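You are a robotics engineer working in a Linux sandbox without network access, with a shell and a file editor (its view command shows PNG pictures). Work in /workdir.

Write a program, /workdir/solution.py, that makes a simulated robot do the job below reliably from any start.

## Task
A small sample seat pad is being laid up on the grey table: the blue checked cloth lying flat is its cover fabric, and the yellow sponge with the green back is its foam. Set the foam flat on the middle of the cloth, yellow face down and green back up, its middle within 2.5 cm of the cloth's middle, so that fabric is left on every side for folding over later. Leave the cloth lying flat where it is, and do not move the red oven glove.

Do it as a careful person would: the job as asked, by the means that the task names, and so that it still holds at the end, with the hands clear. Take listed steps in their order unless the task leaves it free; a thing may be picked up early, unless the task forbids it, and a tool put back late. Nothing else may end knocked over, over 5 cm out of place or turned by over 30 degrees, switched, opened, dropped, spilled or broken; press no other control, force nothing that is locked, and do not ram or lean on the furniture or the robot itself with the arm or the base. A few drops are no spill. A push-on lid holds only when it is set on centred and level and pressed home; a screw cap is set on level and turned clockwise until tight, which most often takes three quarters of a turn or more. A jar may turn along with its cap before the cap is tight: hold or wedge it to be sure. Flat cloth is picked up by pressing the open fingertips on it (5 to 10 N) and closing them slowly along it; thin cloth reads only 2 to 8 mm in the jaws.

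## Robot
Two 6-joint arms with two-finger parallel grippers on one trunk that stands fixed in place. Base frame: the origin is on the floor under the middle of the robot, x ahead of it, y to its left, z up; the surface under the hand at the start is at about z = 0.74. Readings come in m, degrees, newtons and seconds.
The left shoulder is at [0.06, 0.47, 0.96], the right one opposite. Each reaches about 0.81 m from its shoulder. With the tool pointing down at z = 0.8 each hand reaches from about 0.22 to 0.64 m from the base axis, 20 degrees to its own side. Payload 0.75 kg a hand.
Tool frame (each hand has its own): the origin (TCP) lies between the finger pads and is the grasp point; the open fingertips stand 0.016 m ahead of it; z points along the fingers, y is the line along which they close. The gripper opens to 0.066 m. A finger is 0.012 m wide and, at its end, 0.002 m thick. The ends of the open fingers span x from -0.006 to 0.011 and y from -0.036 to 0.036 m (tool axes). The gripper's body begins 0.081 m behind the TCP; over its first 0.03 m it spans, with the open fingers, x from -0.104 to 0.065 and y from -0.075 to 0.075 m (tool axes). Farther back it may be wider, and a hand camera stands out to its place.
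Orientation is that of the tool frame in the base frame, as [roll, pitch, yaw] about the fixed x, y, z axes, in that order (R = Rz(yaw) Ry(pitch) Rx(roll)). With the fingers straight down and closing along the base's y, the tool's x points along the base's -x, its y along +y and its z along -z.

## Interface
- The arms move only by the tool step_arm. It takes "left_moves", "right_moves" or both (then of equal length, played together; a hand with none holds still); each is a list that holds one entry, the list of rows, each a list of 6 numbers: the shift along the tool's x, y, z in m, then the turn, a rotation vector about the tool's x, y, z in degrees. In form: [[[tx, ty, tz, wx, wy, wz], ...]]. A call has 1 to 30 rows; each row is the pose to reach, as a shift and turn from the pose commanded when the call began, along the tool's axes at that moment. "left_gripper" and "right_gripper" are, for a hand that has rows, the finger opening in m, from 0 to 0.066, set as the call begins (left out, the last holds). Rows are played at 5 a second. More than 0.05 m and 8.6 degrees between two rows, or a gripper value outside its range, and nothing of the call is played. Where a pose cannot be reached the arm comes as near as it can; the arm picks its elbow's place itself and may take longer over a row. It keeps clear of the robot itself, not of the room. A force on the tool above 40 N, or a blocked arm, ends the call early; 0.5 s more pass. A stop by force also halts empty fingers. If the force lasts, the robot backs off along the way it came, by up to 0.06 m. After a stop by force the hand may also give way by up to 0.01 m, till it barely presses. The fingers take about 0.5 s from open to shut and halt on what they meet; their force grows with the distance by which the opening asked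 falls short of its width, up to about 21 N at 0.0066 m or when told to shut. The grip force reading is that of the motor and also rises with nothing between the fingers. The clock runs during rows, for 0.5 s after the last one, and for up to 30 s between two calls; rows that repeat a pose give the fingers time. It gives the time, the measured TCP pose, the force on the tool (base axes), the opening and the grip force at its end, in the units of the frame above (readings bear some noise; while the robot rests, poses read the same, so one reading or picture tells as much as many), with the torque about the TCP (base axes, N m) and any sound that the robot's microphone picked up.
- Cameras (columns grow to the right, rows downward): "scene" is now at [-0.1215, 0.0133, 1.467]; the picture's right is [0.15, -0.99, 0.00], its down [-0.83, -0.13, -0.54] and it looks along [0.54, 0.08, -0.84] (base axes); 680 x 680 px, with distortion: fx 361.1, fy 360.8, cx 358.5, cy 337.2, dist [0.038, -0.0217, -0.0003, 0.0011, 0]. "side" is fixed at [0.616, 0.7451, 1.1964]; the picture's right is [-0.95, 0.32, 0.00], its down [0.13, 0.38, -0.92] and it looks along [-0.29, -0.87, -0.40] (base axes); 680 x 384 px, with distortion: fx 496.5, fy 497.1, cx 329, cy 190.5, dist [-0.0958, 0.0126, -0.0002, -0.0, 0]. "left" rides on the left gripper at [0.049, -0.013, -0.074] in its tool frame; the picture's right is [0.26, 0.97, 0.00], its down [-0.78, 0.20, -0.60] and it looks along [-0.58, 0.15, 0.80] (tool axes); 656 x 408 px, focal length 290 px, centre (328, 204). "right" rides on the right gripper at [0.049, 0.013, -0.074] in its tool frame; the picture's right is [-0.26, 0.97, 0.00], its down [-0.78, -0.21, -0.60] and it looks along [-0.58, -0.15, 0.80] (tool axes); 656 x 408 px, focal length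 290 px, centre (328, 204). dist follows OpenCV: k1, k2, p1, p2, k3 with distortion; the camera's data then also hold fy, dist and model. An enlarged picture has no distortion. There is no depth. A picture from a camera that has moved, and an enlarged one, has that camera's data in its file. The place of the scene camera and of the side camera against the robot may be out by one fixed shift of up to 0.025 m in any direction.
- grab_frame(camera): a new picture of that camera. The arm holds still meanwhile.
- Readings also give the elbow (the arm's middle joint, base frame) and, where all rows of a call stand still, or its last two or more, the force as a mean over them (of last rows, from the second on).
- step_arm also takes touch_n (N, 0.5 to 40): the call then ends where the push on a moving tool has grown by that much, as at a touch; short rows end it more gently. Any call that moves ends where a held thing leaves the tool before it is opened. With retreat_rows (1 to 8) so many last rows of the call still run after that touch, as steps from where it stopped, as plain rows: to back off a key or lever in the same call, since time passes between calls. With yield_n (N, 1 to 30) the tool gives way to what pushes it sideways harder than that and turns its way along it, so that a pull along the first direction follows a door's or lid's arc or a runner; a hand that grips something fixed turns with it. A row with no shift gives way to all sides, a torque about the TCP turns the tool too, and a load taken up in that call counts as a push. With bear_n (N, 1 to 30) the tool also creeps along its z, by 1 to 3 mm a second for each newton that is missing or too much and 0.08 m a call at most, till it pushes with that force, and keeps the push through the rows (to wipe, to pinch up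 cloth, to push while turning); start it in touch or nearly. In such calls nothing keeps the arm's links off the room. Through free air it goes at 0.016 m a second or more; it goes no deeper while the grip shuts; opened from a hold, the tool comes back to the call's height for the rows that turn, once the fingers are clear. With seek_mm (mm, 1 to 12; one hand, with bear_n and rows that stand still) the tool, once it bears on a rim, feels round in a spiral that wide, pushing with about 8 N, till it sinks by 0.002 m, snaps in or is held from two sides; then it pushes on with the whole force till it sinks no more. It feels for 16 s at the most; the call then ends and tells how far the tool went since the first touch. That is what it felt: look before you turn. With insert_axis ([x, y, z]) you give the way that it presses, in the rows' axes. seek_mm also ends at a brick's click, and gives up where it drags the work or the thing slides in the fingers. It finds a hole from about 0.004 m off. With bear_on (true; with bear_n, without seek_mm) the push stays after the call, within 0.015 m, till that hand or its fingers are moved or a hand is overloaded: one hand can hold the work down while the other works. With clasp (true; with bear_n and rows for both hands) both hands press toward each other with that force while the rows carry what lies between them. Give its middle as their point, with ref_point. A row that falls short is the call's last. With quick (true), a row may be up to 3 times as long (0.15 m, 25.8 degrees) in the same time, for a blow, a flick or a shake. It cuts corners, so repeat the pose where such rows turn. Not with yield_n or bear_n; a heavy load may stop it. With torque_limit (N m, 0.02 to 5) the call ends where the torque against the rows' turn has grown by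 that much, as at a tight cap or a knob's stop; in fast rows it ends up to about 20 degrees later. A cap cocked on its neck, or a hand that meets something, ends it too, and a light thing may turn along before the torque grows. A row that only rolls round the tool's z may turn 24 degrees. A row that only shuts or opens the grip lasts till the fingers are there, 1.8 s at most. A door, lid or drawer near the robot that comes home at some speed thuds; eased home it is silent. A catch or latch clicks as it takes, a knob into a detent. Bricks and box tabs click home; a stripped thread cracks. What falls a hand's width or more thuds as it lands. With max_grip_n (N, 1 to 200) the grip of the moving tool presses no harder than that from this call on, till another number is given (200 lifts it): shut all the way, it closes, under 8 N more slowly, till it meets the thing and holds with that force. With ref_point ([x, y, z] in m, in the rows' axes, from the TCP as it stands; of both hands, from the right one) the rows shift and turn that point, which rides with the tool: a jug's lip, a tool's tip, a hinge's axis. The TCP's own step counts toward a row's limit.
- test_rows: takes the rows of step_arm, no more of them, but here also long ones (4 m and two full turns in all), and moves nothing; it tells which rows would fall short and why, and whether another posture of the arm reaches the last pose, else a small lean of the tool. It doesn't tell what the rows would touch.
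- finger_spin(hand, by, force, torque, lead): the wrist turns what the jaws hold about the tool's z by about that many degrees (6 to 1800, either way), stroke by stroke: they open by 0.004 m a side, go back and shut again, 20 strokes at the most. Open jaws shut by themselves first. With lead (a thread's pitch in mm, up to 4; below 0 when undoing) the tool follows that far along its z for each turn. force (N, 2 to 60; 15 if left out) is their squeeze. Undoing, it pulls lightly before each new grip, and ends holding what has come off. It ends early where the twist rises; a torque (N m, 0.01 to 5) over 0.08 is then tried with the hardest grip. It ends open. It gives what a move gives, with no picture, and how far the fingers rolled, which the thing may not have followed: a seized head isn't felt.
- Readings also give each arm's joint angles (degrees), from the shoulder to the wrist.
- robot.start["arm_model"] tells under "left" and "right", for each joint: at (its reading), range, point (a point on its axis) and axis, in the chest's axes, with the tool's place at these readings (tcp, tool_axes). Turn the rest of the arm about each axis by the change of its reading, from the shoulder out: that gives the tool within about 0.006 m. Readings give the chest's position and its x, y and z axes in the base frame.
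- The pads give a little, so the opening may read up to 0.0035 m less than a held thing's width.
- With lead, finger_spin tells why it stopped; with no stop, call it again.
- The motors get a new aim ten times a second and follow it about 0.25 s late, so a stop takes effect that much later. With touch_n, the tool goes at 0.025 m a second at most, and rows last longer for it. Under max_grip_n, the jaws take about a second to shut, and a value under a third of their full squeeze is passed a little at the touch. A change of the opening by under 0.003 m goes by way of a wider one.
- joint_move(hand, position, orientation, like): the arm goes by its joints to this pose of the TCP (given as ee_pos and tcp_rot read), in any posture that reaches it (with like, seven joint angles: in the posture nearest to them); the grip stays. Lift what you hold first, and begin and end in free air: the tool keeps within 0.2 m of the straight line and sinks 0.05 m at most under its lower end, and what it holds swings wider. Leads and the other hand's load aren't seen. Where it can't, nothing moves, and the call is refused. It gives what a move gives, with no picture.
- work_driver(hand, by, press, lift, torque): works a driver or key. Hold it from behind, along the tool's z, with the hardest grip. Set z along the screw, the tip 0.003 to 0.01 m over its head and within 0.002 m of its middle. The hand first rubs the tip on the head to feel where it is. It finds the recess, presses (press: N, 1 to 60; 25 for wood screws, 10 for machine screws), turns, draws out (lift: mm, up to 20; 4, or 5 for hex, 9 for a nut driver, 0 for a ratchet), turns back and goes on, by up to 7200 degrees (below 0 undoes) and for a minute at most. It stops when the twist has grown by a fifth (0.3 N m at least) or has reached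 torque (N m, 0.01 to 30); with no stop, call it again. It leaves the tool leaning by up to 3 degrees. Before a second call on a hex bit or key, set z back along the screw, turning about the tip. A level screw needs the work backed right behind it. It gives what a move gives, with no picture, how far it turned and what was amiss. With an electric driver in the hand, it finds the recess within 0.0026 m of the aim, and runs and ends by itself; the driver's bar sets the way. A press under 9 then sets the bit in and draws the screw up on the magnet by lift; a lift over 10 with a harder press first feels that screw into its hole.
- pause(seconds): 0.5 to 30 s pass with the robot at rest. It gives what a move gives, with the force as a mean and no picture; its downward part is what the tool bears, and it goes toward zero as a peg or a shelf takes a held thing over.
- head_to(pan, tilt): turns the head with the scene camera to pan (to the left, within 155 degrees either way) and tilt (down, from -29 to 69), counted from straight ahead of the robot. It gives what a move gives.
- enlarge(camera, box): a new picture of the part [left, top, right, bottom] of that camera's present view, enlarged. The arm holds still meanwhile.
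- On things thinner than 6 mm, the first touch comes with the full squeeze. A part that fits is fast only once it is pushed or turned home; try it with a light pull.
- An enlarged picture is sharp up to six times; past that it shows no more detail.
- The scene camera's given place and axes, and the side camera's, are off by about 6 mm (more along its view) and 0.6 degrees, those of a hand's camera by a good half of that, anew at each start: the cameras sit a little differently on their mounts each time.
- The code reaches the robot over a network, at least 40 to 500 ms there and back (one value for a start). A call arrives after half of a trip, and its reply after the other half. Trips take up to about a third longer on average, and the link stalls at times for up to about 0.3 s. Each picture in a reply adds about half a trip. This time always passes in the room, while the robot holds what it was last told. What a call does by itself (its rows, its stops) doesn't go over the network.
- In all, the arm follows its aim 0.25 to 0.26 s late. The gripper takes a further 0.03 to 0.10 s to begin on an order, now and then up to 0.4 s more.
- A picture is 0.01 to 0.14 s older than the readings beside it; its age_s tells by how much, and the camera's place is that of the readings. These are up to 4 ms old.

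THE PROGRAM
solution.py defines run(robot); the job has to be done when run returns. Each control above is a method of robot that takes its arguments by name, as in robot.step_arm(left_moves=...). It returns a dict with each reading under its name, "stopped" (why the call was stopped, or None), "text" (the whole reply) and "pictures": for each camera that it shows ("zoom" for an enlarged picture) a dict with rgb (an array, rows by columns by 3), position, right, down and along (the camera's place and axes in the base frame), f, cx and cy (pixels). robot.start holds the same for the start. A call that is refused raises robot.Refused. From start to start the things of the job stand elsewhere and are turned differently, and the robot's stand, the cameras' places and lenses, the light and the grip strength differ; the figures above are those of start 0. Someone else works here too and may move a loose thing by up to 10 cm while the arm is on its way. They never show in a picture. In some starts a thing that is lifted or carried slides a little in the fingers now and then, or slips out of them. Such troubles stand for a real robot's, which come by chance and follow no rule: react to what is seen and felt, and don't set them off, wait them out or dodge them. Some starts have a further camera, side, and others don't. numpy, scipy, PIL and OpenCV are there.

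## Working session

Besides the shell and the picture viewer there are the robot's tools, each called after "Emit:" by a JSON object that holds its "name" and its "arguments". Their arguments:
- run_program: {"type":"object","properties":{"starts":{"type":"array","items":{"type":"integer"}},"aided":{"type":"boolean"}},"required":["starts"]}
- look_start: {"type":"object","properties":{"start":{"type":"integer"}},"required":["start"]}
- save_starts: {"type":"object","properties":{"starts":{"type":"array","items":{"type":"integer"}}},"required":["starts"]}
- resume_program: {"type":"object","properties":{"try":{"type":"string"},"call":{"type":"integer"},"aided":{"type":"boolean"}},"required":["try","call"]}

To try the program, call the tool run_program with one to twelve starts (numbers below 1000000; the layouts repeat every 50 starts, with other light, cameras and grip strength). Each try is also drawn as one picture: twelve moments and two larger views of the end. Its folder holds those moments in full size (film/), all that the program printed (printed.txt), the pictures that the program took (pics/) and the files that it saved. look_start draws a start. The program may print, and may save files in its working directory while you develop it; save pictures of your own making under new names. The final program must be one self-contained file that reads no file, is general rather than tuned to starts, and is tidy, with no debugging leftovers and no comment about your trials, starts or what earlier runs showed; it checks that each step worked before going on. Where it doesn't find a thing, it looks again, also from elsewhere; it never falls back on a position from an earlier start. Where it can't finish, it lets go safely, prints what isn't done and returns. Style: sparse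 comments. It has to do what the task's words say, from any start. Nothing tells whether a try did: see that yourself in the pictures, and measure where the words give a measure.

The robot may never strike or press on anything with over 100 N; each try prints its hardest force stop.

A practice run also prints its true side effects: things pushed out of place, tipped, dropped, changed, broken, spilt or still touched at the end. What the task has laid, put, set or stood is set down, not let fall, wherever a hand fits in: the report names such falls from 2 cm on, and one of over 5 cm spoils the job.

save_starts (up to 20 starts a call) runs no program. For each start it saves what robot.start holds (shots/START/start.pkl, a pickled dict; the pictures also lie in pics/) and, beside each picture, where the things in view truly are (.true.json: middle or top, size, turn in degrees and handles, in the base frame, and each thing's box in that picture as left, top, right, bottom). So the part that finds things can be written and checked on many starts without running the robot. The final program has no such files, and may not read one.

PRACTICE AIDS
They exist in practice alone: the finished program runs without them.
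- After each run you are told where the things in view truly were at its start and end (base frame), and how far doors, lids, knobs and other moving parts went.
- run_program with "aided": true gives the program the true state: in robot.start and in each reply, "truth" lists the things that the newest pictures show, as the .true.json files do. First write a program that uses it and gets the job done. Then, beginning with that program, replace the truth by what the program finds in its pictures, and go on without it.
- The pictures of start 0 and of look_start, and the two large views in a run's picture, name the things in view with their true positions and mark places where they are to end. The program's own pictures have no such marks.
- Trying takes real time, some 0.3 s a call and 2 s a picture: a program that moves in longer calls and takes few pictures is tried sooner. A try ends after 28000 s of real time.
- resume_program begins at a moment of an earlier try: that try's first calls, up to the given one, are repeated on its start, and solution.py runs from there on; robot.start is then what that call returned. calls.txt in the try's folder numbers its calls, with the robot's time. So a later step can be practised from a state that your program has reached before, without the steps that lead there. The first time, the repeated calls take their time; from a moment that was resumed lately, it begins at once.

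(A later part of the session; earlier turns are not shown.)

```bash
cd /workdir && cat dev/p2_arm.py
```

```text
def tool_axes(facing, tilt):
    """Fingers down, the hand camera toward the bearing `facing`, the wrist leaning that way by `tilt`."""
    return Rotation.from_euler("ZXY", [facing, 180, -tilt], degrees=True).as_matrix()


def tool_pose(xy, z, facing, tilt, part=PAD):
    """The TCP's pose that brings that part of the fingers to the place."""
    axes = tool_axes(facing, tilt)
    return at_height(xy, z) - axes @ part, axes


class Arm:
    LINK, HAND = 0.302, 0.200
    LOWEST_ELBOW = 9.0
    # How far friction makes each moving joint trail its aim.
    JOINT_LAG = np.radians([0.12, 1.0, 0.45, 0.16, 0.21, 0.18])

    def __init__(self, robot, readings, name):
        self.robot, self.readings, self.name = robot, readings, name
        self.model = readings["arm_model"][name]
        self.shoulder = np.add(readings["chest position"], self.model["point"][1])
        side = np.sign(self.shoulder[1])
        self.parked = np.array([0.33, 0.38 * side, 0.98]), tool_axes(110 * side, 0)
        self.lag = np.zeros(6)
        self.lean = np.eye(3)
        self.camera_shift = None
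        self.missed = []

    @property
    def position(self):
        return np.array(self.readings[f"{self.name}_ee_pos"], float)

    @property
    def read_axes(self):
        return Rotation.from_euler("xyz", self.readings[f"{self.name}_tcp_rot"], degrees=True).as_matrix()

    @property
    def axes(self):
        return self.lean @ self.read_axes

    @property
    def joints(self):
        return np.radians(np.delete(self.readings[f"{self.name}_joint angles"], 2))

    @property
    def opening(self):
        return self.readings[f"{self.name}_gripper_width"]

    @property
    def squeeze(self):
        return self.readings[f"{self.name}_gripper_force"]

    def place_of(self, part):
        return self.position + self.axes @ part

    def reaches(self, position, axes, spare=0.02):
        """A quick estimate: the pose is within the arm's span and leaves the wrist well bent."""
        wrist = position - self.HAND * axes[:, 2] - self.shoulder
        span = np.array([np.hypot(*wrist[:2]), wrist[2]])
        stretch = np.linalg.norm(span - self.LINK * unit(max(self.LOWEST_ELBOW, bearing(span))))
        forearm = bearing(span) - np.degrees(np.arccos(min(np.linalg.norm(span) / 2 / self.LINK, 1)))
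        bend = forearm - bearing([axes[:2, 2] @ unit(bearing(wrist)), axes[2, 2]])
        roll = wrap(bearing(axes[:, 0]) - bearing(-wrist))
        return stretch < self.LINK - spare and span[0] > 0.2 and bend > 10 and abs(roll) < 125

    def can_follow(self, poses):
        rows = [np.r_[(position - self.position) @ self.read_axes, turn_vector(self.read_axes.T @ axes)].tolist()
                for position, axes in poses]
        return "fall short" not in self.robot.test_rows(**{f"{self.name}_moves": [rows]})["text"]

    def jacobian(self, joints):
        rotation, shift, axes, points = np.eye(3), np.zeros(3), [], []
        links = (np.delete(self.model[key], 2, 0) for key in ("axis", "point", "at"))
        for angle, axis, point, at in zip(np.degrees(joints), *links):
            axes.append(rotation @ axis)
            points.append(rotation @ point + shift)
            rotation = rotation @ turn(axis * (angle - at))
            shift = points[-1] - rotation @ point
        return np.hstack([np.cross(axes, rotation @ self.model["tcp"] + shift - points), axes]).T

    def joint_change(self, joints, shift, twist):
        return np.linalg.lstsq(self.jacobian(joints), np.r_[shift, np.radians(twist)], rcond=0.005)[0]

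    def rows(self, position, axes, speed):
        """Rows along a straight line, each aimed ahead by the lag of the joints that it moves."""
        shift, twist = position - self.position, turn_vector(self.lean.T @ axes @ self.read_axes.T)
        count = int(np.clip(max(np.linalg.norm(shift) * 5 / speed, np.linalg.norm(twist) / 7) + 1, 1, 22))
        joints = self.joints
        first = self.jacobian(joints) @ self.lag
        frame = turn(np.degrees(first[3:])) @ self.read_axes
        rows = [np.zeros(6)]
        for done in np.linspace(0, 1, count + 1):
            change = self.joint_change(joints, shift / count, twist / count)
            joints = joints + change * (done > 0)
            self.lag = np.clip(self.lag + 20 * count * change, -self.JOINT_LAG, self.JOINT_LAG)
            lead = self.jacobian(joints) @ self.lag
            aim = turn(np.degrees(lead[3:])) @ turn(twist * done) @ self.read_axes
            row = np.r_[frame.T @ (shift * done + lead[:3] - first[:3]), turn_vector(frame.T @ aim)]
            step = row - rows[-1]
            parts = int(max(np.linalg.norm(step[:3]) / 0.049, np.linalg.norm(step[3:]) / 8.5)) + 1
            rows.extend(np.linspace(rows[-1], row, parts + 1)[1:])
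        return np.array(rows[1:31]).tolist()

    def play(self, rows, opening=None, **options):
        if opening is not None:
            options[f"{self.name}_gripper"] = opening
        self.readings.update(self.robot.step_arm(**{f"{self.name}_moves": [rows]}, **options))
        if self.readings["stopped"]:
            self.lag = np.zeros(6)
        return not self.readings["stopped"]

    def move(self, position, axes=None, speed=0.15, within=0.03, **options):
        """Move straight, and again while still not within that distance. False after a stop."""
        axes = self.axes if axes is None else axes
        for _ in range(3):
            if not self.play(self.rows(position, axes, speed), **options):
                return False
            off_turn = np.linalg.norm(turn_vector(axes @ self.axes.T))
            if np.linalg.norm(position - self.position) < within and off_turn < 8:
                return True
        return np.linalg.norm(position - self.position) < 0.03

    def rise(self, z, speed=0.15):
        if self.position[2] < z - 0.015:
            self.move(at_height(self.position[:2], z), speed=speed)

    def set_fingers(self, opening):
        still = [[0.0] * 6] * 3
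        return self.play(still, opening) or self.play(still, opening)

    def press(self, force):
        return self.play([[0.0] * 6] * 12, bear_n=force) and self.place_of(TIP)[2] < TABLE_Z + 0.02

    def look(self):
        view = View(self.robot.grab_frame(camera=self.name)["pictures"][self.name])
        if self.camera_shift is None and self.opening > OPEN - 0.001:
            self.camera_shift = camera_shift(view, self.position, self.read_axes)
        if self.camera_shift is not None:
            view.origin += self.read_axes @ self.camera_shift
        return view

    def see_foam(self, guess):
        foam, lean = fit_foam(self.look(), guess, self.position)
        if foam is not None:
            self.lean = turn((turn_vector(self.lean) + turn_vector(lean)) / 2)
        return foam

    def sees_foam_in_jaws(self):
        view = self.look()
        between = np.array([self.place_of(PAD + [0, y, 0]) for y in np.linspace(-0.005, 0.005, 5)])
        return view.sample(grow(view.green | view.yellow, 8), between).mean() > 0.5

    def holds_foam(self):
        return self.squeeze > HOLD_N and self.sees_foam_in_jaws()

    def bring(self, position, axes, speed):
        """Move with the foam in the fingers. It may chatter there and stop the arm; another squeeze settles it."""
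        for opening in (None, None, SQUEEZE - 0.004, None, SQUEEZE + 0.009, None, SQUEEZE, None):
            if opening:
                self.set_fingers(opening)
            arrived = self.move(position, axes, speed=speed, within=0.008)
            if not self.holds_foam():
                return False
            if arrived or np.linalg.norm(position - self.position) < 0.008:
                return True
        return False

    def let_go(self, z):
        """Lower what is held until the TCP is at that height, open and draw back."""
        for _ in range(4):
            if self.position[2] > z + 0.004 and self.squeeze > HOLD_N:
                self.move(at_height(self.position[:2], z), speed=0.04)
        self.set_fingers(OPEN)
        self.move(self.position + 0.01 * self.axes[:, 0] + 0.05 * UP, speed=0.08)
```

```bash
cd /workdir && cat dev/p3_job.py; cat dev/mk.sh; ls dev runs | head -150
```

```text
@dataclass
class Scene:
    cloth: Slab
    foam: Slab
    bare: float
    glove: np.ndarray

    @property
    def scale(self):
        """True lengths over seen ones; the head camera's height is not known exactly."""
        return np.clip(CLOTH_HALF[1] / self.cloth.half[1], 0.97, 1.04)

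    @property
    def foam_on_cloth(self):
        return self.bare > 0.8 and self.cloth.distance(self.foam.points()).max() < 0

    @property
    def foam_placed(self):
        return self.foam_on_cloth and np.linalg.norm(self.foam.xy - self.cloth.xy) < NEAR_ENOUGH

    @property
    def foam_free(self):
        """The cloth is neither over the foam nor against its side."""
        gap = self.cloth.distance(self.foam.points()).min()
        return gap > 0 or (self.bare > 0.9 and gap < -0.03) or self.foam_on_cloth

    def glove_gap(self, xy):
        return np.linalg.norm(self.glove[:, None] - np.reshape(xy, (-1, 2)), axis=-1).min(initial=1.0)

    def foam_at(self, xy, yaw):
        return Slab(xy, yaw, FOAM_HALF, TABLE_Z + FOAM_THICK + CLOTH_THICK * (self.cloth.distance(xy) < 0))


@dataclass
class Grip:
    """A hold across one corner of the foam, which is as wide as the open jaws."""
    arm: Arm
    corner: np.ndarray
    tilt: float

    def facing(self, foam):
        return foam.yaw + bearing(self.corner)

    def misses(self, foam):
        return sum(abs(wrap(self.facing(foam) - facing)) < 20 for facing in self.arm.missed)

    def pose(self, foam, back=0.0, up=0.0):
        xy = foam.world(self.corner * foam.half) + (back - BITE) * unit(self.facing(foam))
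        return tool_pose(xy, foam.top - GRIP_DEPTH + up, self.facing(foam), self.tilt)

    def fingertips(self, foam, back=0.0):
        position, axes = self.pose(foam, back)
        return np.array([position + axes @ (TIP + [0, y, 0]) for y in (-OPEN / 2, OPEN / 2)])[:, :2]

    def suits(self, foam, scene, back=0.0, spare=0.02):
        stations = ((0, 0), (back, 0), (back, 0.08))
        return (all(self.arm.reaches(*self.pose(foam, *station), spare) for station in stations)
                and scene.glove_gap([self.fingertips(foam), self.fingertips(foam, back)]) > 0.02)


@dataclass
class Plan:
    cost: float
    grip: Grip
    goal: Slab


def grips(arms):
    return [Grip(*choice) for choice in product(arms, CORNERS, (0, 15, 30))]


def cheapest(plans, foam):
    """The cheapest plan that the robot says it can follow; a grip costs more each time it has missed."""
    for plan in sorted(plans, key=lambda plan: plan.cost + 15 * plan.grip.misses(foam) ** 2)[:16]:
        stations = ((foam, 0.1), (foam, 0), (foam, LIFT), (plan.goal, LIFT), (plan.goal, 0))
        if plan.grip.arm.can_follow([plan.grip.pose(place, up=up) for place, up in stations]):
            return plan
    return None


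def carries(scene, arms, foam, xy, spare=0.02):
    plans = []
    for grip, quarter in product(grips(arms), range(0, 360, 90)):
        goal = scene.foam_at(xy, scene.cloth.yaw + quarter)
        twist = abs(wrap(goal.yaw - foam.yaw))
        if twist < 100 and grip.suits(foam, scene, spare=spare) and grip.suits(goal, scene):
            stretch = np.linalg.norm(grip.pose(goal)[0] - grip.arm.shoulder)
            plans.append(Plan(grip.tilt + 0.4 * twist + 100 * stretch, grip, goal))
    return plans


def plan_carry(scene, arms):
    """Straight to the cloth's middle if one hand can, else to a free spot from which the other hand can."""
    cloth, foam = scene.cloth, scene.foam
    plan = cheapest(carries(scene, arms, foam, cloth.xy), foam)
    on_table = cv2.convexHull(np.float32(np.vstack([cloth.points(), foam.points()])))
    spots = sorted(GRID[::10, ::10].reshape(-1, 2), key=lambda spot: np.linalg.norm(spot - BOTH_HANDS))
    for spot, (giver, taker) in product(spots, permutations(arms)):
        if plan:
            return plan
        if cv2.pointPolygonTest(on_table, spot, True) > 0.03 and abs(cloth.distance(spot)) > 0.075:
            plan = cheapest([first for first in carries(scene, [giver], foam, spot)
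                             if scene.glove_gap(first.goal.points()) > 0.03
                             and carries(scene, [taker], first.goal, cloth.xy, spare=0.04)], foam)
    raise Unfinished("no hand can bring the foam to the cloth's middle")


def plan_draw(scene, arms):
    """The shortest way to slide the foam clear of the cloth, by a corner that the cloth leaves free."""
    cloth, foam = scene.cloth, scene.foam
    plans = []
    for way in cloth.yaw + np.arange(-90, 91, 45):
        pull = next(d for d in np.arange(0.03, 1, 0.005) if cloth.distance(foam.points() + d * unit(way)).min() > 0.03)
        goal = replace(foam, xy=foam.xy + pull * unit(way))
        if scene.glove_gap(np.linspace(foam.xy, goal.xy, 10)[3:]) < 0.05:
            continue
        for grip in grips(arms):
            room = cloth.distance(grip.fingertips(foam)).min() + 0.0003 * grip.tilt
            if room > 0 and grip.suits(foam, scene, back=0.04) and grip.suits(goal, scene):
                plans.append(Plan(100 * pull + 0.1 * grip.tilt - 1000 * min(room, 0.01), grip, goal))
    return cheapest(plans, foam)


class Job:
    def __init__(self, robot):
        self.robot = robot
        self.readings = dict(robot.start)
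        self.arms = [Arm(robot, self.readings, name) for name in ("left", "right")]
        self.cloth_home = None

    def park(self):
        for arm in self.arms:
            arm.rise(CLEAR_Z)
        for _ in range(2):
            away = [arm for arm in self.arms if np.linalg.norm(arm.position - arm.parked[0]) > 0.04]
            if not away:
                return
            moves = {arm.name: arm.rows(*arm.parked, 0.2) for arm in away}
            count = max(map(len, moves.values()))
            self.readings.update(self.robot.step_arm(
                **{f"{name}_moves": [rows + rows[-1:] * (count - len(rows))] for name, rows in moves.items()},
                **{f"{name}_gripper": OPEN for name in moves}))

    def overview(self):
        return View(self.robot.grab_frame(camera="scene")["pictures"]["scene"])

    def close_up(self, overview, *things):
        points = np.vstack([thing.points(0.02) for thing in things if thing])
        pixels = overview.pixels(at_height(points, TABLE_Z + 0.01))
        box = np.clip([pixels.min(0) - 15, pixels.max(0) + 15], 0, overview.rgb.shape[1::-1])
        return View(self.robot.enlarge(camera="scene", box=box.astype(int).ravel().tolist())["pictures"]["zoom"])

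    def survey(self):
        """Look at the table with the hands out of the way, turning the head until cloth and foam are seen."""
        self.park()
        scene = None
        for pan in (None, 35, -35, 0):
            if pan is not None:
                self.readings.update(self.robot.head_to(pan=pan, tilt=55))
            view = self.overview()
            cloth = find_cloth(view)
            if cloth is None or not view.takes_in(at_height(cloth.points(0.02), cloth.top)):
                continue
            glove = GRID[view.map(view.red, TABLE_Z + 0.02)][::5]
            view = self.close_up(view, cloth, search_foam(view))
            scene = Scene(find_cloth(view) or cloth, *find_foam(view), glove)
            if scene.foam_on_cloth:
                scene.foam = fit_foam(view, scene.foam_at(scene.foam.xy, scene.foam.yaw))[0] or scene.foam
            if scene.foam:
                return scene
        if scene is None:
            raise Unfinished("the cloth was not found")
        for arm in self.arms:
            if scene.foam is None:
                scene.foam, scene.bare = find_foam(arm.look())
        return scene

    def approach(self, grip, foam, stations):
        """Close in by the hand camera through stations (back, up).

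        Returns the foam as that arm sees it, or None if it has moved off.
        """
        arm = grip.arm
        for index, station in enumerate(stations):
            if not arm.move(*grip.pose(foam, *station), speed=0.08 if index else 0.2):
                return None
            seen = arm.see_foam(foam)
            off = np.linalg.norm(seen.xy - foam.xy) if seen else np.inf
            if off > (0.015 if index else 0.055):
                return None
            foam = seen
            if off > 0.02:
                arm.move(*grip.pose(foam, *station))
        return foam

    def pick(self, grip, foam, stations):
        arm = grip.arm
        seen = self.approach(grip, foam, stations)
        if seen:
            if arm.move(*grip.pose(seen), speed=0.05, within=0.005) and arm.sees_foam_in_jaws():
                arm.set_fingers(SQUEEZE)
                if arm.holds_foam():
                    return seen
                arm.set_fingers(OPEN)
            arm.move(*grip.pose(seen, *stations[-1]), speed=0.08)
        arm.missed.append(grip.facing(foam))
        return None

    def carry(self, scene):
        if scene.bare < 0.7:
            raise Unfinished("the foam does not lie with its green back up")
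        plan = plan_carry(scene, self.arms)
        grip, arm = plan.grip, plan.grip.arm
        foam = self.pick(grip, scene.foam, [(0.0007 * grip.tilt, 0.1), (0.004, 0.04)])
        if foam is None:
            return
        goal = plan.goal.moved_like(scene.foam, foam, scene.scale)
        over_glove = scene.glove_gap(np.linspace(scene.foam.xy, plan.goal.xy, 20)) < 0.06
        high = min(foam.top, goal.top) + LIFT + (0.01 * over_glove if self.cloth_home is None else 0.02)
        if (arm.bring(*grip.pose(foam, up=high - foam.top), 0.06)
                and arm.bring(*grip.pose(goal, up=high - goal.top), 0.1)):
            arm.bring(*grip.pose(goal), 0.04)
        arm.let_go(grip.pose(goal)[0][2])

    def draw_out(self, scene, plan):
        """Slide the foam from under the cloth, watching that the cloth stays behind."""
        grip, arm = plan.grip, plan.grip.arm
        foam = self.pick(grip, scene.foam, [(0.05, 0.09), (0.04, 0.03), (0.03, 0.002)])
        if foam is None:
            return
        pull = plan.goal.xy - scene.foam.xy
        overview, views = self.overview(), []
        for distance in (0.008, 0.022, np.linalg.norm(pull)):
            if len(views) == 2 and pattern_match(*views, scene.foam) < 0.4:
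                arm.bring(*grip.pose(foam), 0.04)
                raise Unfinished("the foam is caught in the cloth")
            if not arm.bring(*grip.pose(replace(foam, xy=foam.xy + distance * unit(bearing(pull))), up=0.002), 0.04):
                break
            views.append(self.close_up(overview, scene.cloth))
        arm.let_go(grip.pose(foam)[0][2])

    def slide_cloth(self, scene, shift, speed=0.04):
        """Drag the cloth flat along the table, the open fingertips pressing just inside its leading edge."""
        cloth, way = scene.cloth, bearing(shift)
        line = cloth.xy + np.arange(0, 0.25, CELL)[:, None] * unit(way)
        spot = line[cloth.distance(line) < -HEM][-1]
        nearest = sorted(self.arms, key=lambda arm: np.linalg.norm(arm.shoulder[:2] - spot - shift / 2))
        for arm, tilt, facing in product(nearest, (0, 15, -15), (way, way + 180)):
            poses = [tool_pose(xy, TABLE_Z + up, facing, tilt, TIP)
                     for xy, up in ((spot, 0.09), (spot, 0), (spot + shift, 0), (spot + shift, 0.09))]
            if all(arm.reaches(*pose) for pose in poses) and arm.can_follow(poses):
                break
        else:
            raise Unfinished("the cloth's edge is out of reach")
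        if scene.glove_gap(np.linspace(spot, spot + shift, 10)) < 0.05:
            raise Unfinished("the glove is in the cloth's way")
        if not arm.move(*poses[0], speed=0.2):
            return
        seen = GRID[arm.look().cloth_map(cloth.top)] - spot
        ahead = seen[abs(seen @ unit(way + 90)) < OPEN / 2] @ unit(way)
        if not -0.03 < ahead.max(initial=-1) < 0.08:
            return
        spot = spot + (ahead.max() - HEM) * unit(way)
        if arm.move(*tool_pose(spot, TABLE_Z + 0.016, facing, tilt, TIP), speed=0.08) and arm.press(PRESS_N):
            arm.play(arm.rows(arm.position + at_height(shift, 0.0), arm.axes, speed), bear_n=PRESS_N)

    def free_foam(self, scene):
        """Draw the foam out if enough of it shows, else slide the cloth aside so that more does."""
        cloth, foam = scene.cloth, scene.foam
        if self.cloth_home is None:
            self.cloth_home = cloth.xy
        plan = scene.bare > 0.25 and plan_draw(scene, self.arms)
        if plan:
            self.draw_out(scene, plan)
            return
        if foam:
            across = cloth.local(foam.points())[:, 1]
            distance = max(cloth.half[1] + 0.055 - abs(across).max(), 0.03)
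        else:
            across, distance = cloth.local(scene.glove)[:, 1], 0.09
        shift = -np.copysign(distance, across.sum()) * unit(cloth.yaw + 90)
        if np.linalg.norm(cloth.xy + shift - self.cloth_home) > FARTHEST_SLIDE:
            raise Unfinished("the foam did not come out from under the cloth" if foam else "the foam was not found")
        # A brisk pull leaves the light foam behind.
        self.slide_cloth(scene, shift, speed=0.24)

    def cloth_displaced(self, scene):
        return self.cloth_home is not None and np.linalg.norm(self.cloth_home - scene.cloth.xy) > CLOTH_NEAR_ENOUGH

    def slide_cloth_home(self, scene):
        shift = self.cloth_home - scene.cloth.xy
        self.slide_cloth(scene, shift + SLACK * unit(bearing(shift)))

    def work(self):
        for _ in range(12):
            scene = self.survey()
            if scene.foam is None or not scene.foam_free:
                self.free_foam(scene)
            elif not scene.foam_placed:
                self.carry(scene)
            elif self.cloth_displaced(scene):
                self.slide_cloth_home(scene)
            elif (scene.cloth.half < 0.9 * CLOTH_HALF).any():
                raise Unfinished("the foam is on the cloth, but the cloth does not lie flat")
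            else:
                return
        raise Unfinished("the foam and the cloth did not come to lie in their places")

    def give_up(self):
        for arm in self.arms:
            if arm.opening < OPEN - 0.005:
                arm.let_go(TABLE_Z + FOAM_THICK - GRIP_DEPTH + PAD[2])
        self.park()
        if self.cloth_home is not None:
            scene = self.survey()
            if self.cloth_displaced(scene):
                self.slide_cloth_home(scene)
                self.park()


def run(robot):
    job = Job(robot)
    try:
        job.work()
        print("Done: the foam lies on the middle of the cloth.")
    except (Unfinished, robot.Refused) as reason:
        print(f"Not done: {reason}.")
        try:
            job.give_up()
        except (Unfinished, robot.Refused) as trouble:
            print(f"Not tidied up: {trouble}.")
cd /workdir; cat dev/p1_see.py dev/p2_arm.py dev/p3_job.py "$@" > solution.py; python3 -m py_compile solution.py; date
dev:
cal.py
col.py
e1.py
e10.py
e11.py
e2.py
e3.py
e5.py
e6.py
e7.py
e8.py
e9.py
hard.jpg
hard.py
keys.py
lag.py
log.sh
m.jpg
mk.sh
mont.py
o0.png
o00.png
o01.png
o02.png
o03.png
o04.png
o05.png
o06.png
o07.png
o08.png
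o09.png
o1.png
o10.png
o11.png
o2.png
o3.png
o4.png
o5.png
ov.py
ov.txt
ov0.jpg
ov1.jpg
ov2.jpg
ov3.jpg
ov4.jpg
ovl.py
p1_old.py
p1_see.py
p2_arm.py
p3_job.py
p3_old.py
p3_width.py
quiet.py
size.py
spy.py
spy2.py
sum.sh
t1.py
t2.py
t3.py
t4.py
t5.py
t6.py
tips.py
tips2.py
x_chat.py
x_pin.py
x_slide.py
x_zip.py
xlib.py

runs:
004_start18
005_start0
006_start1
006_start20
006_start9
007_start0
007_start1
007_start20
007_start9
008_start0
008_start1
008_start15
008_start22
009_start0
009_start15
009_start22
009_start9
010_start0
010_start15
010_start22
010_start9
011_start0
011_start15
011_start9
012_start0
012_start1
012_start4
013_start14
013_start15
013_start17
013_start22
013_start29
013_start42
013_start46
013_start7
013_start8
013_start9
014_start118
014_start14
014_start18
014_start2
014_start32
014_start68
014_start8
014_start82
015_start10
015_start14
015_start16
015_start25
015_start28
015_start46
015_start49
015_start52
015_start6
015_start68
015_start75
015_start8
016_start10
016_start16
016_start18
016_start2
016_start25
016_start28
016_start46
016_start49
016_start64
017_start2
017_start46
017_start60
017_start75
018_start200
018_start201
018_start203
018_start204
018_start205
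018_start209
018_start211
```

```bash
cd /workdir && cat dev/spy.py dev/spy2.py dev/quiet.py dev/sum.sh dev/log.sh; ls runs | tail -70 | tr '\n' ' '; sh dev/log.sh runs/021_start202 2>/dev/null | head -120
```

```text
# ---------------- dev only ----------------
import pickle as _pk, time as _time
np.set_printoptions(precision=4, suppress=True, linewidth=220)


class Spy:
    def __init__(s, robot):
        s.r = robot; s.start = robot.start; s.Refused = robot.Refused; s.n = 0; s.truth = {}; s.last = {k: v for k, v in robot.start.items() if k != 'pictures'}
        s.note(robot.start)
    def note(s, rep):
        for x in rep.get('truth') or []: s.truth[x['name']] = x
    def tr(s):
        o = ''
        if 'sponge' in s.truth:
            t = s.truth['sponge']; c = np.array(t['corners']); e = max((c[1] - c[0], c[2] - c[1]), key=lambda v: np.hypot(*v[:2]))
            o += f" | S{t['centre']} yaw{bearing(e) % 180:.0f} top{t['top_z']}"
        if 'tea towel' in s.truth:
            t = s.truth['tea towel']; o += f" C{t['centre']} top{t['top_z']} open{t['lies_open']}"
        return o
    def peek(s, p, half=0.12, cam='side'):
        pic = s.start['pictures'].get(cam)
        if pic is None: return
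        d = np.array(p) - pic['position']; z = d @ pic['along']; u = np.array([d @ pic['right'], d @ pic['down']]) / z * pic['f'] + [pic['cx'], pic['cy']]; h = half / z * pic['f']
        H, W = pic['rgb'].shape[:2]
        try: s.enlarge(camera=cam, box=[int(max(0, u[0] - h)), int(max(0, u[1] - h * H / W)), int(min(W, u[0] + h)), int(min(H, u[1] + h * H / W))])
        except Exception as e: print('peek', e)
    def __getattr__(s, name):
        f = getattr(s.r, name)
        def g(**kw):
            s.n += 1
            rep = f(**kw); s.note(rep); s.last.update({k: v for k, v in rep.items() if k != 'pictures'})
            o = f"  #{s.n} {name}"
            if name == 'step_arm':
                o = f"  #{s.n} t{rep['time_s']}"
                for h in ('left', 'right'):
                    if h + '_moves' in kw:
                        o += f" {h[0]} n{len(kw[h + '_moves'][0])} p{rep[h + '_ee_pos']} r{rep[h + '_tcp_rot']} F{rep[h + '_ft_force']} w{rep[h + '_gripper_width']} g{rep[h + '_gripper_force']}"
            if name == 'test_rows': o += ' ' + rep['text'][:150]
            if rep.get('pictures'):
                _pk.dump(dict(s.last, pictures=rep['pictures']), open(f"c{s.n:03d}_{kw.get('camera')}.pkl", 'wb')); o += ' ' + str(kw.get('camera'))
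            print((o + s.tr()).replace(', ', ','), rep['stopped'] or '')
            return rep
        return g


def _trace(owner, name, args=False):
    f = owner[name] if isinstance(owner, dict) else getattr(owner, name)
    def fmt(r):
        if isinstance(r, Slab): return f"<{r.xy} yaw{r.yaw:.1f} top{r.top:.4f}>"
        if isinstance(r, tuple): return '(' + ' '.join(map(fmt, r)) + ')'
        if isinstance(r, np.ndarray) and r.shape == (3, 3): return 'rv' + str(turn_vector(r).round(1))
        if isinstance(r, np.ndarray) and r.size > 12: return 'arr'
        if isinstance(r, Arm): return r.name
        if isinstance(r, (float, np.floating)): return f"{r:.4f}"
        return str(r) if r is None or isinstance(r, (int, bool, np.bool_, np.ndarray, str)) else type(r).__name__
    def g(*a, **k):
        if args: print('>>', name, fmt(a))
        r = f(*a, **k); print('  =', name, fmt(r)); return r
    if isinstance(owner, dict): owner[name] = g
    else: setattr(owner, name, g)


for _n in ('fit_foam', 'camera_shift', 'pattern_match'):
    _trace(globals(), _n)


for _n in ('carry', 'draw_out', 'pick', 'slide_cloth', 'give_up'):
    _trace(Job, _n, True)
for _n in ('sees_foam_in_jaws', 'holds_foam', 'press'):
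    _trace(Arm, _n)
def _plan(name):
    f = globals()[name]
    def g(*a, **k):
        t = _time.process_time(); p = f(*a, **k)
        print('PLAN', name, p and (p.grip.arm.name, round(bearing(p.grip.pose(a[0].foam)[1][:, 0])), p.grip.tilt, p.goal.xy, round(wrap(p.goal.yaw - a[0].foam.yaw)), round(p.cost)), f'cpu {_time.process_time() - t:.1f}'); return p
    globals()[name] = g
_plan('plan_carry'); _plan('plan_draw')
_sv = Job.survey
def _sv2(s, *a, **k):
    c = _sv(s, *a, **k); t = getattr(s.robot, 'truth', {})
    print('SURVEY', 'cloth', c.cloth.xy, round(c.cloth.yaw, 1), (c.cloth.half * 1000).round(), 'rel', c.foam and ((c.foam.xy - c.cloth.xy) * 1000).round(1), 'bare', round(c.bare, 2), 'true', 'sponge' in t and (np.subtract(t['sponge']['centre'], t['tea towel']['centre']) * 1000).round(), s.robot.tr()); return c
Job.survey = _sv2
_mv = Arm.move
def _mv2(s, p, *a, **k):
    r = _mv(s, p, *a, **k); print('     move err mm', ((s.position - p) * 1000).round(1)); return r
Arm.move = _mv2
_run = run
def run(robot):
    _run(Spy(robot))
_run2 = run
def run(robot):
    _run2(robot); print(' ' * 2600 + '.')
for d in "$@"; do echo "== $d"; grep 'SURVEY\|PLAN\|one:\|Error\|_foam False\|jaws False\|pick None\|pattern\|>> slide\|press False\|tidied\|RES' $d/printed.txt | sed 's/, /,/g; s/array//; s/  */ /g' | cut -c1-220; done; date
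grep -v '^ *\.\?$' $1/printed.txt | sed 's/ open0.2[0-9]//; s/; the commanded pose is now the measured one//; s/ F\[[^]]*\]//g; s/stopped in row//' | cut -c1-220 | grep -v 'grab_frame\|enlarge\|^LAG\|find_cloth\|bare_share\|rv\[0. 0. 0.\]'
016_start10 016_start16 016_start18 016_start2 016_start25 016_start28 016_start46 016_start49 016_start64 017_start2 017_start46 017_start60 017_start75 018_start200 018_start201 018_start203 018_start204 018_start205 018_start209 018_start211 018_start212 018_start213 018_start215 018_start217 018_start219 019_start220 019_start221 019_start222 019_start223 019_start224 019_start226 019_start227 019_start229 019_start230 019_start231 019_start233 019_start234 020_start235 020_start236 020_start237 020_start238 020_start239 020_start240 020_start241 020_start242 020_start243 020_start244 020_start245 020_start247 021_start202 021_start206 021_start207 021_start208 021_start210 021_start216 021_start225 021_start228 021_start232 021_start246 021_start248 021_start249 022_start207 023_start202 024_start16 024_start216 024_start249 024_start49 025_start16 025_start49 025_start8   #1 t3.0 l n12 p[0.3272,0.3756,0.9784] r[-179.8,1.0,110.2] w0.066 g0.0 r n12 p[0.3293,-0.3789,0.9818] r[180.0,0.7,-110.1] w0.066 g0.0 
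SURVEY cloth [ 0.4153 -0.0357] -0.3 [164. 113.] rel [-128.6   49.7] bare 0.0 true False 
>> slide_cloth (Job Scene [-0.0003 -0.0714])
  #4 test_rows every row is in reach 
  #5 t6.7 r n9 p[0.4132,-0.1244,0.8411] r[179.5,-1.2,-90.4] w0.066 g0.1 
     move err mm [-1.7 -4.7 -4.9]
  = camera_shift [ 0.0028  0.0021 -0.0037]
  #7 t8.8 r n6 p[0.4156,-0.1376,0.7683] r[-180.0,0.1,-90.1] w0.066 g0.0 
     move err mm [ 0.8  1.5 -3.7]
  #8 t11.7 r n12 p[0.4165,-0.1374,0.762] r[-179.8,0.5,-90.0] w0.066 g0.0 
  = press True
  #9 t12.9 r n3 p[0.4192,-0.2007,0.7624] r[-178.9,1.6,-90.1] w0.0659 g0.0 
  = slide_cloth None
  #10 t14.5 r n5 p[0.4177,-0.2065,0.8453] r[179.9,0.3,-90.1] w0.066 g0.0 
     move err mm [ -1.5  -5.8 -14.7]
  #11 t16.5 r n7 p[0.3269,-0.3806,0.984] r[-179.6,0.7,-109.6] w0.066 g0.0 
SURVEY cloth [ 0.4073 -0.0928] 7.3 [157. 115.] rel [-128.7   86. ] bare 0.33 true False 
  #14 test_rows every row is in reach 
PLAN plan_draw ('left', 136, 15, array([0.2665, 0.0875]), 0, 7) cpu 0.0
>> draw_out (Job Scene Plan)
>> pick (Job Grip <[ 0.2786 -0.0068] yaw91.1 top0.7720> list)
  #15 t20.4 l n10 p[0.2269,0.07,0.8496] r[179.0,13.9,135.9] w0.066 g0.0 
     move err mm [ 2.2 10.  -7.2]
  = camera_shift [-0.0044 -0.0006  0.0027]
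  = fit_foam (<[ 0.2969 -0.0049] yaw90.8 top0.7696> rv[-1.9 -0.8  0. ])
  #17 t22.5 l n5 p[0.2517,0.0518,0.7975] r[179.7,14.3,135.7] w0.066 g0.0 
     move err mm [ 1.2 -3.4  3. ]
  = fit_foam (<[ 0.2987 -0.006 ] yaw90.9 top0.7676> rv[-2.6  0.1  0. ])
  #19 t24.2 l n4 p[0.2592,0.0458,0.7646] r[178.9,13.7,135.8] w0.066 g0.0 
     move err mm [-0.1 -1.2  0.1]
  = fit_foam (<[ 0.3003 -0.0056] yaw90.8 top0.7673> rv[-2.3  0.2  0. ])
  #21 t26.2 l n5 p[0.2828,0.0269,0.7594] r[178.6,13.6,135.5] w0.066 g0.1 
     move err mm [ 0.2  0.3 -2.7]
  = sees_foam_in_jaws True
  #23 t28.1 l n3 p[0.2838,0.0263,0.7602] r[178.4,13.5,135.5] w0.0199 g7.6  3 (left hand): the held thing left the tool
  #24 t29.9 l n3 p[0.2834,0.0263,0.7603] r[178.3,13.4,135.7] w0.0175 g9.6 
  = sees_foam_in_jaws True
  = holds_foam True
  = pick <[ 0.3003 -0.0056] yaw90.8 top0.7673>
  #27 t31.4 l n3 p[0.2801,0.0355,0.7608] r[178.5,13.3,135.5] w0.0194 g7.9 
     move err mm [-1.5  1.  -3.3]
  = sees_foam_in_jaws True
  = holds_foam True
  #30 t32.8 l n3 p[0.2807,0.0491,0.7636] r[178.3,13.4,134.8] w0.0194 g8.3 
     move err mm [ 0.9  0.7 -0.5]
  = sees_foam_in_jaws True
  = holds_foam True
  = pattern_match 0.9764
  #33 t36.0 l n11 p[0.2699,0.1198,0.7644] r[178.7,14.2,135.6] w0.0194 g8.8 
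     move err mm [-0.6 -1.   0.3]
  = sees_foam_in_jaws True
  = holds_foam True
  #36 t38.3 l n3 p[0.269,0.1197,0.7641] r[178.9,14.2,135.7] w0.0656 g0.0 
  #37 t39.8 l n5 p[0.2641,0.1258,0.8113] r[178.7,13.9,135.7] w0.0656 g0.0 
     move err mm [ 2.  -0.6 -0.1]
  = draw_out None
  #38 t41.0 l n3 p[0.2642,0.1251,0.8617] r[178.7,14.3,135.9] w0.0656 g0.1 
     move err mm [ 0.1 -0.7  1.7]
  #39 t43.4 l n9 p[0.3288,0.3801,0.9814] r[179.8,-1.0,109.7] w0.0656 g0.0 
SURVEY cloth [ 0.3976 -0.0959] 8.9 [166. 116.] rel [-131.3  183.2] bare 1.0 true False 
>> carry (Job Scene)
  #42 test_rows every row is in reach 
PLAN plan_carry ('right', -138, 0, array([ 0.3976, -0.0959]), 11, 55) cpu 0.0
>> pick (Job Grip <[0.2664 0.0873] yaw87.5 top0.7720> list)
  #43 t47.8 r n13 p[0.2553,0.0518,0.8544] r[-179.2,-1.1,-137.6] w0.066 g0.1 
     move err mm [  6.4  -5.  -11.6]
  = fit_foam (<[0.2834 0.0682] yaw88.3 top0.7728> rv[ 1.4 -1.9  0. ])
  #45 t49.1 r n2 p[0.2649,0.0409,0.8622] r[-179.9,-1.3,-136.9] w0.066 g0.1 
     move err mm [-1.5  3.4 -4.6]
  #46 t50.7 r n5 p[0.2634,0.0369,0.8114] r[179.8,-0.9,-136.9] w0.066 g0.1 
     move err mm [-0.1  2.2  4.6]
  = fit_foam (<[0.2816 0.0696] yaw87.8 top0.7732> rv[ 2.2 -1.2  0. ])
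  #48 t52.8 r n6 p[0.2641,0.0386,0.7684] r[-179.9,-1.5,-136.8] w0.066 g0.1 
     move err mm [-0.2 -0.4  1.2]
  = sees_foam_in_jaws True
  #50 t54.3 r n3 p[0.2641,0.0402,0.7685] r[180.0,-1.5,-136.9] w0.0225 g5.2  3 (right hand): the held thing left the tool
  #51 t55.5 r n3 p[0.2646,0.0399,0.7686] r[-179.8,-1.5,-136.9] w0.0204 g6.6  3 (right hand): the held thing left the tool
  = sees_foam_in_jaws True
  = holds_foam True
  = pick <[0.2816 0.0696] yaw87.8 top0.7732>
  #53 t56.4 r n6 p[0.2642,0.04,0.7687] r[-179.9,-1.6,-136.9] w0.0224 g5.5  2 (right hand): the held thing left the tool
     move err mm [ -0.1   1.  -56.5]
  = sees_foam_in_jaws True
  = holds_foam True
  #55 t57.4 r n6 p[0.2641,0.039,0.7691] r[-179.8,-1.7,-136.9] w0.0228 g5.4  2 (right hand): the held thing left the tool
     move err mm [ -0.2   0.  -56.1]
  = sees_foam_in_jaws True
  = holds_foam True
  #57 t58.5 r n6 p[0.2641,0.0392,0.7693] r[-179.8,-1.7,-136.9] w0.0206 g6.5  2 (right hand): the held thing left the tool
     move err mm [ -0.2   0.2 -55.9]
  = sees_foam_in_jaws True
  = holds_foam True
  #59 t60.2 r n6 p[0.2648,0.0393,0.7952] r[-179.7,-1.7,-137.2] w0.0198 g7.0  5 (right hand): the held thing left the tool
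     move err mm [  0.5   0.3 -30. ]
  = sees_foam_in_jaws True
  = holds_foam True
  #61 t61.7 r n4 p[0.2619,0.0358,0.8099] r[-179.1,-2.7,-137.2] w0.019 g7.9 
  #62 t62.9 r n3 p[0.264,0.0395,0.8253] r[-179.6,-1.8,-137.2] w0.019 g8.0 
     move err mm [-0.3  0.5  0.1]
  = sees_foam_in_jaws True
  = holds_foam True
  #64 t66.2 r n13 p[0.4014,-0.1479,0.8268] r[179.2,-1.4,-125.6] w0.019 g7.6 
     move err mm [-1.1 -0.2  1.6]
  = sees_foam_in_jaws True
  = holds_foam True
  #66 t68.5 r n8 p[0.4026,-0.1476,0.7744] r[179.8,-1.8,-126.2] w0.019 g7.6 
     move err mm [0.1 0.1 1.2]
  = sees_foam_in_jaws True
  = holds_foam True
  #68 t70.4 r n3 p[0.4031,-0.147,0.7738] r[179.8,-1.6,-126.2] w0.0658 g0.0 
  #69 t72.0 r n5 p[0.3971,-0.1545,0.8235] r[179.7,-1.9,-126.1] w0.0658 g0.0 
     move err mm [-0.1  0.6 -0.3]
  = carry None
  #70 t73.2 r n3 p[0.3983,-0.1541,0.8587] r[179.6,-2.0,-126.1] w0.0658 g0.0 
     move err mm [ 1.2  0.4 -1.3]
  #71 t75.3 r n8 p[0.3271,-0.381,0.9868] r[179.9,-0.6,-110.1] w0.0658 g0.0 
SURVEY cloth [ 0.398  -0.0959] 8.9 [166. 116.] rel [2.7 0.8] bare 1.0 true False 
>> slide_cloth (Job Scene [0.0189 0.0659])
  #74 test_rows every row is in reach 
  #75 t79.9 l n12 p[0.4242,-0.0016,0.8257] r[-177.5,12.2,74.9] w0.0656 g0.0 
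```

```bash
cd /workdir && sh dev/log.sh runs/021_start202 2>/dev/null | sed -n '117,200p'; sh dev/sum.sh runs/021_start232 runs/021_start206 runs/021_start210 runs/021_start225 runs/021_start228 runs/021_start246
```

```text
SURVEY cloth [ 0.398  -0.0959] 8.9 [166. 116.] rel [2.7 0.8] bare 1.0 true False 
>> slide_cloth (Job Scene [0.0189 0.0659])
  #74 test_rows every row is in reach 
  #75 t79.9 l n12 p[0.4242,-0.0016,0.8257] r[-177.5,12.2,74.9] w0.0656 g0.0 
     move err mm [ -0.9  -0.2 -20.8]
  #77 t81.6 l n5 p[0.4239,0.0112,0.7734] r[-179.0,12.8,74.0] w0.0656 g0.1 
     move err mm [-4.3  2.1  0.9]
  #78 t84.6 l n12 p[0.4257,0.0084,0.7604] r[-179.6,13.2,74.2] w0.0655 g0.2 
  = press True
  #79 t87.2 l n10 p[0.4327,0.0357,0.7612] r[178.6,16.7,74.3] w0.0656 g0.1 
  = slide_cloth None
  #80 t88.7 l n5 p[0.4428,0.0595,0.8221] r[-178.9,13.0,74.2] w0.0656 g0.1 
  #81 t90.0 l n3 p[0.4289,0.033,0.8597] r[178.3,16.4,74.2] w0.0656 g0.1 
     move err mm [-3.8 -2.7 -0.3]
  #82 t92.8 l n11 p[0.3307,0.381,0.9833] r[179.2,-0.4,109.6] w0.0656 g0.0 
SURVEY cloth [ 0.3985 -0.0938] 8.8 [166. 116.] rel [3.4 1.5] bare 1.0 true False 
>> slide_cloth (Job Scene [0.0184 0.0638])
  #85 test_rows every row is in reach 
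  #86 t97.2 l n12 p[0.427,0.0067,0.8394] r[-178.7,11.9,74.4] w0.0656 g0.0 
     move err mm [ 1.2  6.1 -7.1]
  #88 t99.3 l n6 p[0.4309,0.0124,0.7703] r[-179.4,13.1,74.2] w0.0656 g0.0 
     move err mm [ 2.1  1.4 -2.2]
  #89 t102.2 l n12 p[0.4323,0.0097,0.7606] r[-179.6,13.2,74.1] w0.0655 g0.1 
  = press True
  #90 t104.8 l n10 p[0.4394,0.0355,0.7615] r[178.5,16.7,74.5] w0.0656 g0.2 
  = slide_cloth None
  #91 t106.4 l n5 p[0.4489,0.0603,0.8223] r[-179.1,13.4,74.2] w0.0656 g0.0 
  #92 t107.5 l n3 p[0.4376,0.0331,0.8582] r[178.5,16.3,74.3] w0.0656 g0.2 
     move err mm [-1.8 -2.4 -1.8]
  #93 t110.3 l n11 p[0.3295,0.381,0.9834] r[179.0,-0.2,109.8] w0.0656 g0.1 
SURVEY cloth [ 0.4005 -0.0911] 8.1 [166. 115.] rel [3.3 1.4] bare 1.0 true False 
>> slide_cloth (Job Scene [0.0163 0.0611])
  #96 test_rows every row is in reach 
  #97 t114.8 l n12 p[0.4231,0.0092,0.8373] r[-178.7,11.9,75.6] w0.0656 g0.1 
     move err mm [-2.7  5.3 -9.2]
  #99 t116.7 l n6 p[0.4298,0.0114,0.7712] r[-179.2,12.8,75.1] w0.0656 g0.0 
     move err mm [ 1.7 -1.1 -1.3]
  #100 t119.7 l n12 p[0.4315,0.0093,0.7608] r[-179.5,13.0,75.3] w0.0653 g0.0 
  = press True
  #101 t122.1 l n9 p[0.4372,0.0342,0.7611] r[178.9,16.3,75.8] w0.066 g0.4 
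  = slide_cloth None
  #102 t123.7 l n5 p[0.4453,0.0582,0.8265] r[-179.0,13.1,75.4] w0.0657 g0.1 
  #103 t125.0 l n3 p[0.4372,0.033,0.8603] r[179.1,16.4,75.9] w0.0657 g0.1 
     move err mm [ 0.  -1.2  0.3]
  #104 t127.8 l n11 p[0.3283,0.3804,0.9793] r[178.7,-0.4,109.6] w0.0657 g0.0 
SURVEY cloth [ 0.4036 -0.0813] 7.9 [166. 115.] rel [3.7 1.7] bare 1.0 true False 
>> slide_cloth (Job Scene [0.0132 0.0514])
  #107 test_rows every row is in reach 
  #108 t132.2 l n12 p[0.4269,0.0145,0.8383] r[-178.9,12.0,76.3] w0.0657 g0.0 
     move err mm [-0.6  2.5 -8.2]
  #110 t134.1 l n6 p[0.4314,0.0196,0.7727] r[-179.0,13.0,75.9] w0.0657 g0.1 
     move err mm [ 1.9 -0.2  0.2]
  #111 t137.1 l n12 p[0.4329,0.0174,0.7607] r[-179.3,13.3,76.0] w0.0656 g0.0 
  = press True
  #112 t139.2 l n8 p[0.4366,0.0367,0.7609] r[178.8,15.9,76.1] w0.0656 g0.0 
  = slide_cloth None
  #113 t140.8 l n5 p[0.4458,0.0567,0.8283] r[-179.1,12.8,75.9] w0.0656 g0.0 
  #114 t142.1 l n3 p[0.433,0.0385,0.8591] r[178.8,16.0,76.0] w0.0656 g0.1 
     move err mm [-3.6  1.8 -0.9]
  #115 t144.9 l n11 p[0.3293,0.3798,0.9833] r[179.1,-0.6,109.7] w0.0656 g0.0 
SURVEY cloth [ 0.4048 -0.0797] 7.0 [166. 115.] rel [3.6 1.8] bare 1.0 true False 
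>> slide_cloth (Job Scene [0.0119 0.0498])
  #118 test_rows every row is in reach 
  #119 t149.6 l n12 p[0.4314,0.0168,0.8403] r[-178.9,12.1,77.2] w0.0656 g0.0 
     move err mm [ 4.3  2.8 -6.2]
  #121 t151.5 l n6 p[0.4288,0.0216,0.7725] r[-179.4,12.6,76.8] w0.0656 g0.0 
     move err mm [-0.1  0.2  0. ]
  #122 t154.5 l n12 p[0.4302,0.0194,0.7602] r[-179.8,12.9,76.9] w0.0655 g0.2 
  = press True
  #123 t156.7 l n8 p[0.433,0.0361,0.761] r[178.6,16.1,77.0] w0.0656 g0.4 
  = slide_cloth None
  #124 t158.2 l n5 p[0.4384,0.0578,0.8275] r[-179.4,12.6,76.7] w0.0656 g0.1 
  #125 t159.4 l n3 p[0.434,0.0356,0.8587] r[178.7,16.2,77.0] w0.0656 g0.1 
     move err mm [ 1.  -0.5 -1.3]
  #126 t162.2 l n11 p[0.3281,0.3778,0.9833] r[179.1,-0.2,109.6] w0.0656 g0.0 
SURVEY cloth [ 0.4059 -0.0755] 6.4 [166. 115.] rel [3.4 3.8] bare 1.0 true False 
>> slide_cloth (Job Scene [0.0107 0.0456])
  #129 test_rows every row is in reach 
  #130 t166.5 l n11 p[0.4294,0.0217,0.836] r[-178.5,11.7,77.4] w0.0656 g0.1 
     move err mm [  1.9   5.4 -10.5]
  #132 t168.2 l n5 p[0.4309,0.023,0.7742] r[-179.4,13.0,77.1] w0.0656 g0.0 
     move err mm [ 1.8 -0.3  1.7]
  #133 t171.2 l n12 p[0.4317,0.02,0.7607] r[-179.7,13.4,77.1] w0.0656 g0.1 
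  = press True
== runs/021_start232
SURVEY cloth [ 0.388 -0.0584] 0.4 [157. 110.] rel None bare 0.0 true False 
>> slide_cloth (Job Scene [ 0.0007 -0.09 ])
SURVEY cloth [ 0.3709 -0.1242] 11.9 [151. 114.] rel None bare 0.0 true False 
>> slide_cloth (Job Scene [ 0.0186 -0.0881])
SURVEY cloth [ 0.3805 -0.1971] 18.3 [150. 114.] rel None bare 0.0 true False 
Not done: the foam was not found.
SURVEY cloth [ 0.3803 -0.1968] 18.4 [150. 115.] rel None bare 0.0 true False 
>> slide_cloth (Job Scene [0.008 0.1445])
== runs/021_start206
SURVEY cloth [ 0.3451 -0.0883] 0.1 [165. 112.] rel [-42.5 103.2] bare 0.47 true False 
PLAN plan_draw ('left',46,30,([0.3023,0.1049]),0,4) cpu 0.0
 = pattern_match 0.9727
SURVEY cloth [ 0.3444 -0.0888] 0.6 [165. 112.] rel [-44.8 188.5] bare 1.0 true False 
PLAN plan_carry ('right',-136,15,([ 0.3444,-0.0888]),2,63) cpu 0.0
SURVEY cloth [ 0.3445 -0.0884] 0.6 [165. 112.] rel [ 1. -7.2] bare 1.0 true False 
Done: the foam lies on the middle of the cloth.
== runs/021_start210
SURVEY cloth [ 0.3848 -0.0858] -0.4 [165. 113.] rel [30.1 84. ] bare 0.2 true False 
>> slide_cloth (Job Scene [-0.0003 -0.0361])
SURVEY cloth [ 0.3865 -0.1126] -0.3 [165. 115.] rel [ 25.9 103.5] bare 0.47 true False 
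PLAN plan_draw ('left',48,15,([0.4129,0.0859]),0,7) cpu 0.0
 = pattern_match 0.9875
SURVEY cloth [ 0.3867 -0.1128] -0.4 [165. 115.] rel [ 25.3 197.9] bare 1.0 true False 
PLAN plan_carry ('right',-129,15,([ 0.3867,-0.1128]),-7,66) cpu 0.0
SURVEY cloth [ 0.3874 -0.1128] -0.1 [165. 114.] rel [-4.4 3. ] bare 1.0 true False 
>> slide_cloth (Job Scene [-0.0032 0.0329])
SURVEY cloth [ 0.3841 -0.075 ] -4.7 [165. 114.] rel [-5.3 0.7] bare 1.0 true False 
Done: the foam lies on the middle of the cloth.
== runs/021_start225
SURVEY cloth [0.3193 0.1801] 45.4 [163. 113.] rel None bare 0.0 true False 
>> slide_cloth (Job Scene [ 0.0641 -0.0632])
SURVEY cloth [0.3759 0.1126] 48.3 [160. 118.] rel [-97.3 93.9] bare 0.85 true False 
PLAN plan_draw ('left',179,0,([0.2734,0.2964]),0,-1) cpu 0.0
 = pattern_match 0.9796
SURVEY cloth [0.3759 0.1132] 48.2 [160. 119.] rel [-95. 182.5] bare 1.0 true False 
PLAN plan_carry ('left',84,0,([0.3759,0.1132]),9,52) cpu 0.0
SURVEY cloth [0.3773 0.1107] 48.6 [164. 118.] rel [-4.9 -0. ] bare 1.0 true False 
>> slide_cloth (Job Scene [-0.0618 0.0741])
SURVEY cloth [0.3234 0.1759] 46.3 [165. 116.] rel [-6.5 1.2] bare 1.0 true False 
Done: the foam lies on the middle of the cloth.
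== runs/021_start228
SURVEY cloth [ 0.4143 -0.0852] -0.5 [163. 112.] rel [20.6 92. ] bare 0.33 true False 
PLAN plan_draw None cpu 0.0
>> slide_cloth (Job Scene [-0.0003 -0.03 ])
SURVEY cloth [ 0.4161 -0.1044] 0.6 [162. 113.] rel [ 18.5 110.5] bare 0.53 true False 
PLAN plan_draw ('left',135,15,([0.4337,0.0911]),0,0) cpu 0.0
 = pattern_match 0.9810
SURVEY cloth [ 0.4161 -0.1043] 0.6 [162. 113.] rel [ 16.2 192.4] bare 1.0 true False 
PLAN plan_carry ('right',-136,30,([ 0.4161,-0.1043]),-89,119) cpu 0.0
SURVEY cloth [ 0.4161 -0.1043] 0.6 [162. 113.] rel [ 6. -8.3] bare 1.0 true False 
>> slide_cloth (Job Scene [-0.0023 0.0251])
SURVEY cloth [ 0.4091 -0.0828] -5.1 [165. 113.] rel [ 2.5 -3.7] bare 1.0 true False 
Done: the foam lies on the middle of the cloth.
== runs/021_start246
SURVEY cloth [ 0.4211 -0.0853] -0.6 [164. 113.] rel [-30.7 76. ] bare 0.13 true False 
>> slide_cloth (Job Scene [-0.0005 -0.0445])
SURVEY cloth [ 0.4216 -0.1201] 0.4 [162. 115.] rel [-35.4 106.1] bare 0.52 true False 
PLAN plan_draw ('left',51,15,([0.3855,0.076 ]),0,2) cpu 0.0
 = pattern_match 0.9663
SURVEY cloth [ 0.4215 -0.1204] 0.4 [162. 115.] rel [-35.1 194.7] bare 1.0 true False 
PLAN plan_carry ('right',-129,15,([ 0.4215,-0.1204]),-6,68) cpu 0.0
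SURVEY cloth [ 0.4181 -0.1218] 2.0 [164. 115.] rel [ 1.7 -0.7] bare 1.0 true False 
>> slide_cloth (Job Scene [0.0035 0.0424])
SURVEY cloth [ 0.4148 -0.08 ] -8.9 [163. 113.] rel [-0.3 -0.4] bare 1.0 true False 
Done: the foam lies on the middle of the cloth.
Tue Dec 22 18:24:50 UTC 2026
```

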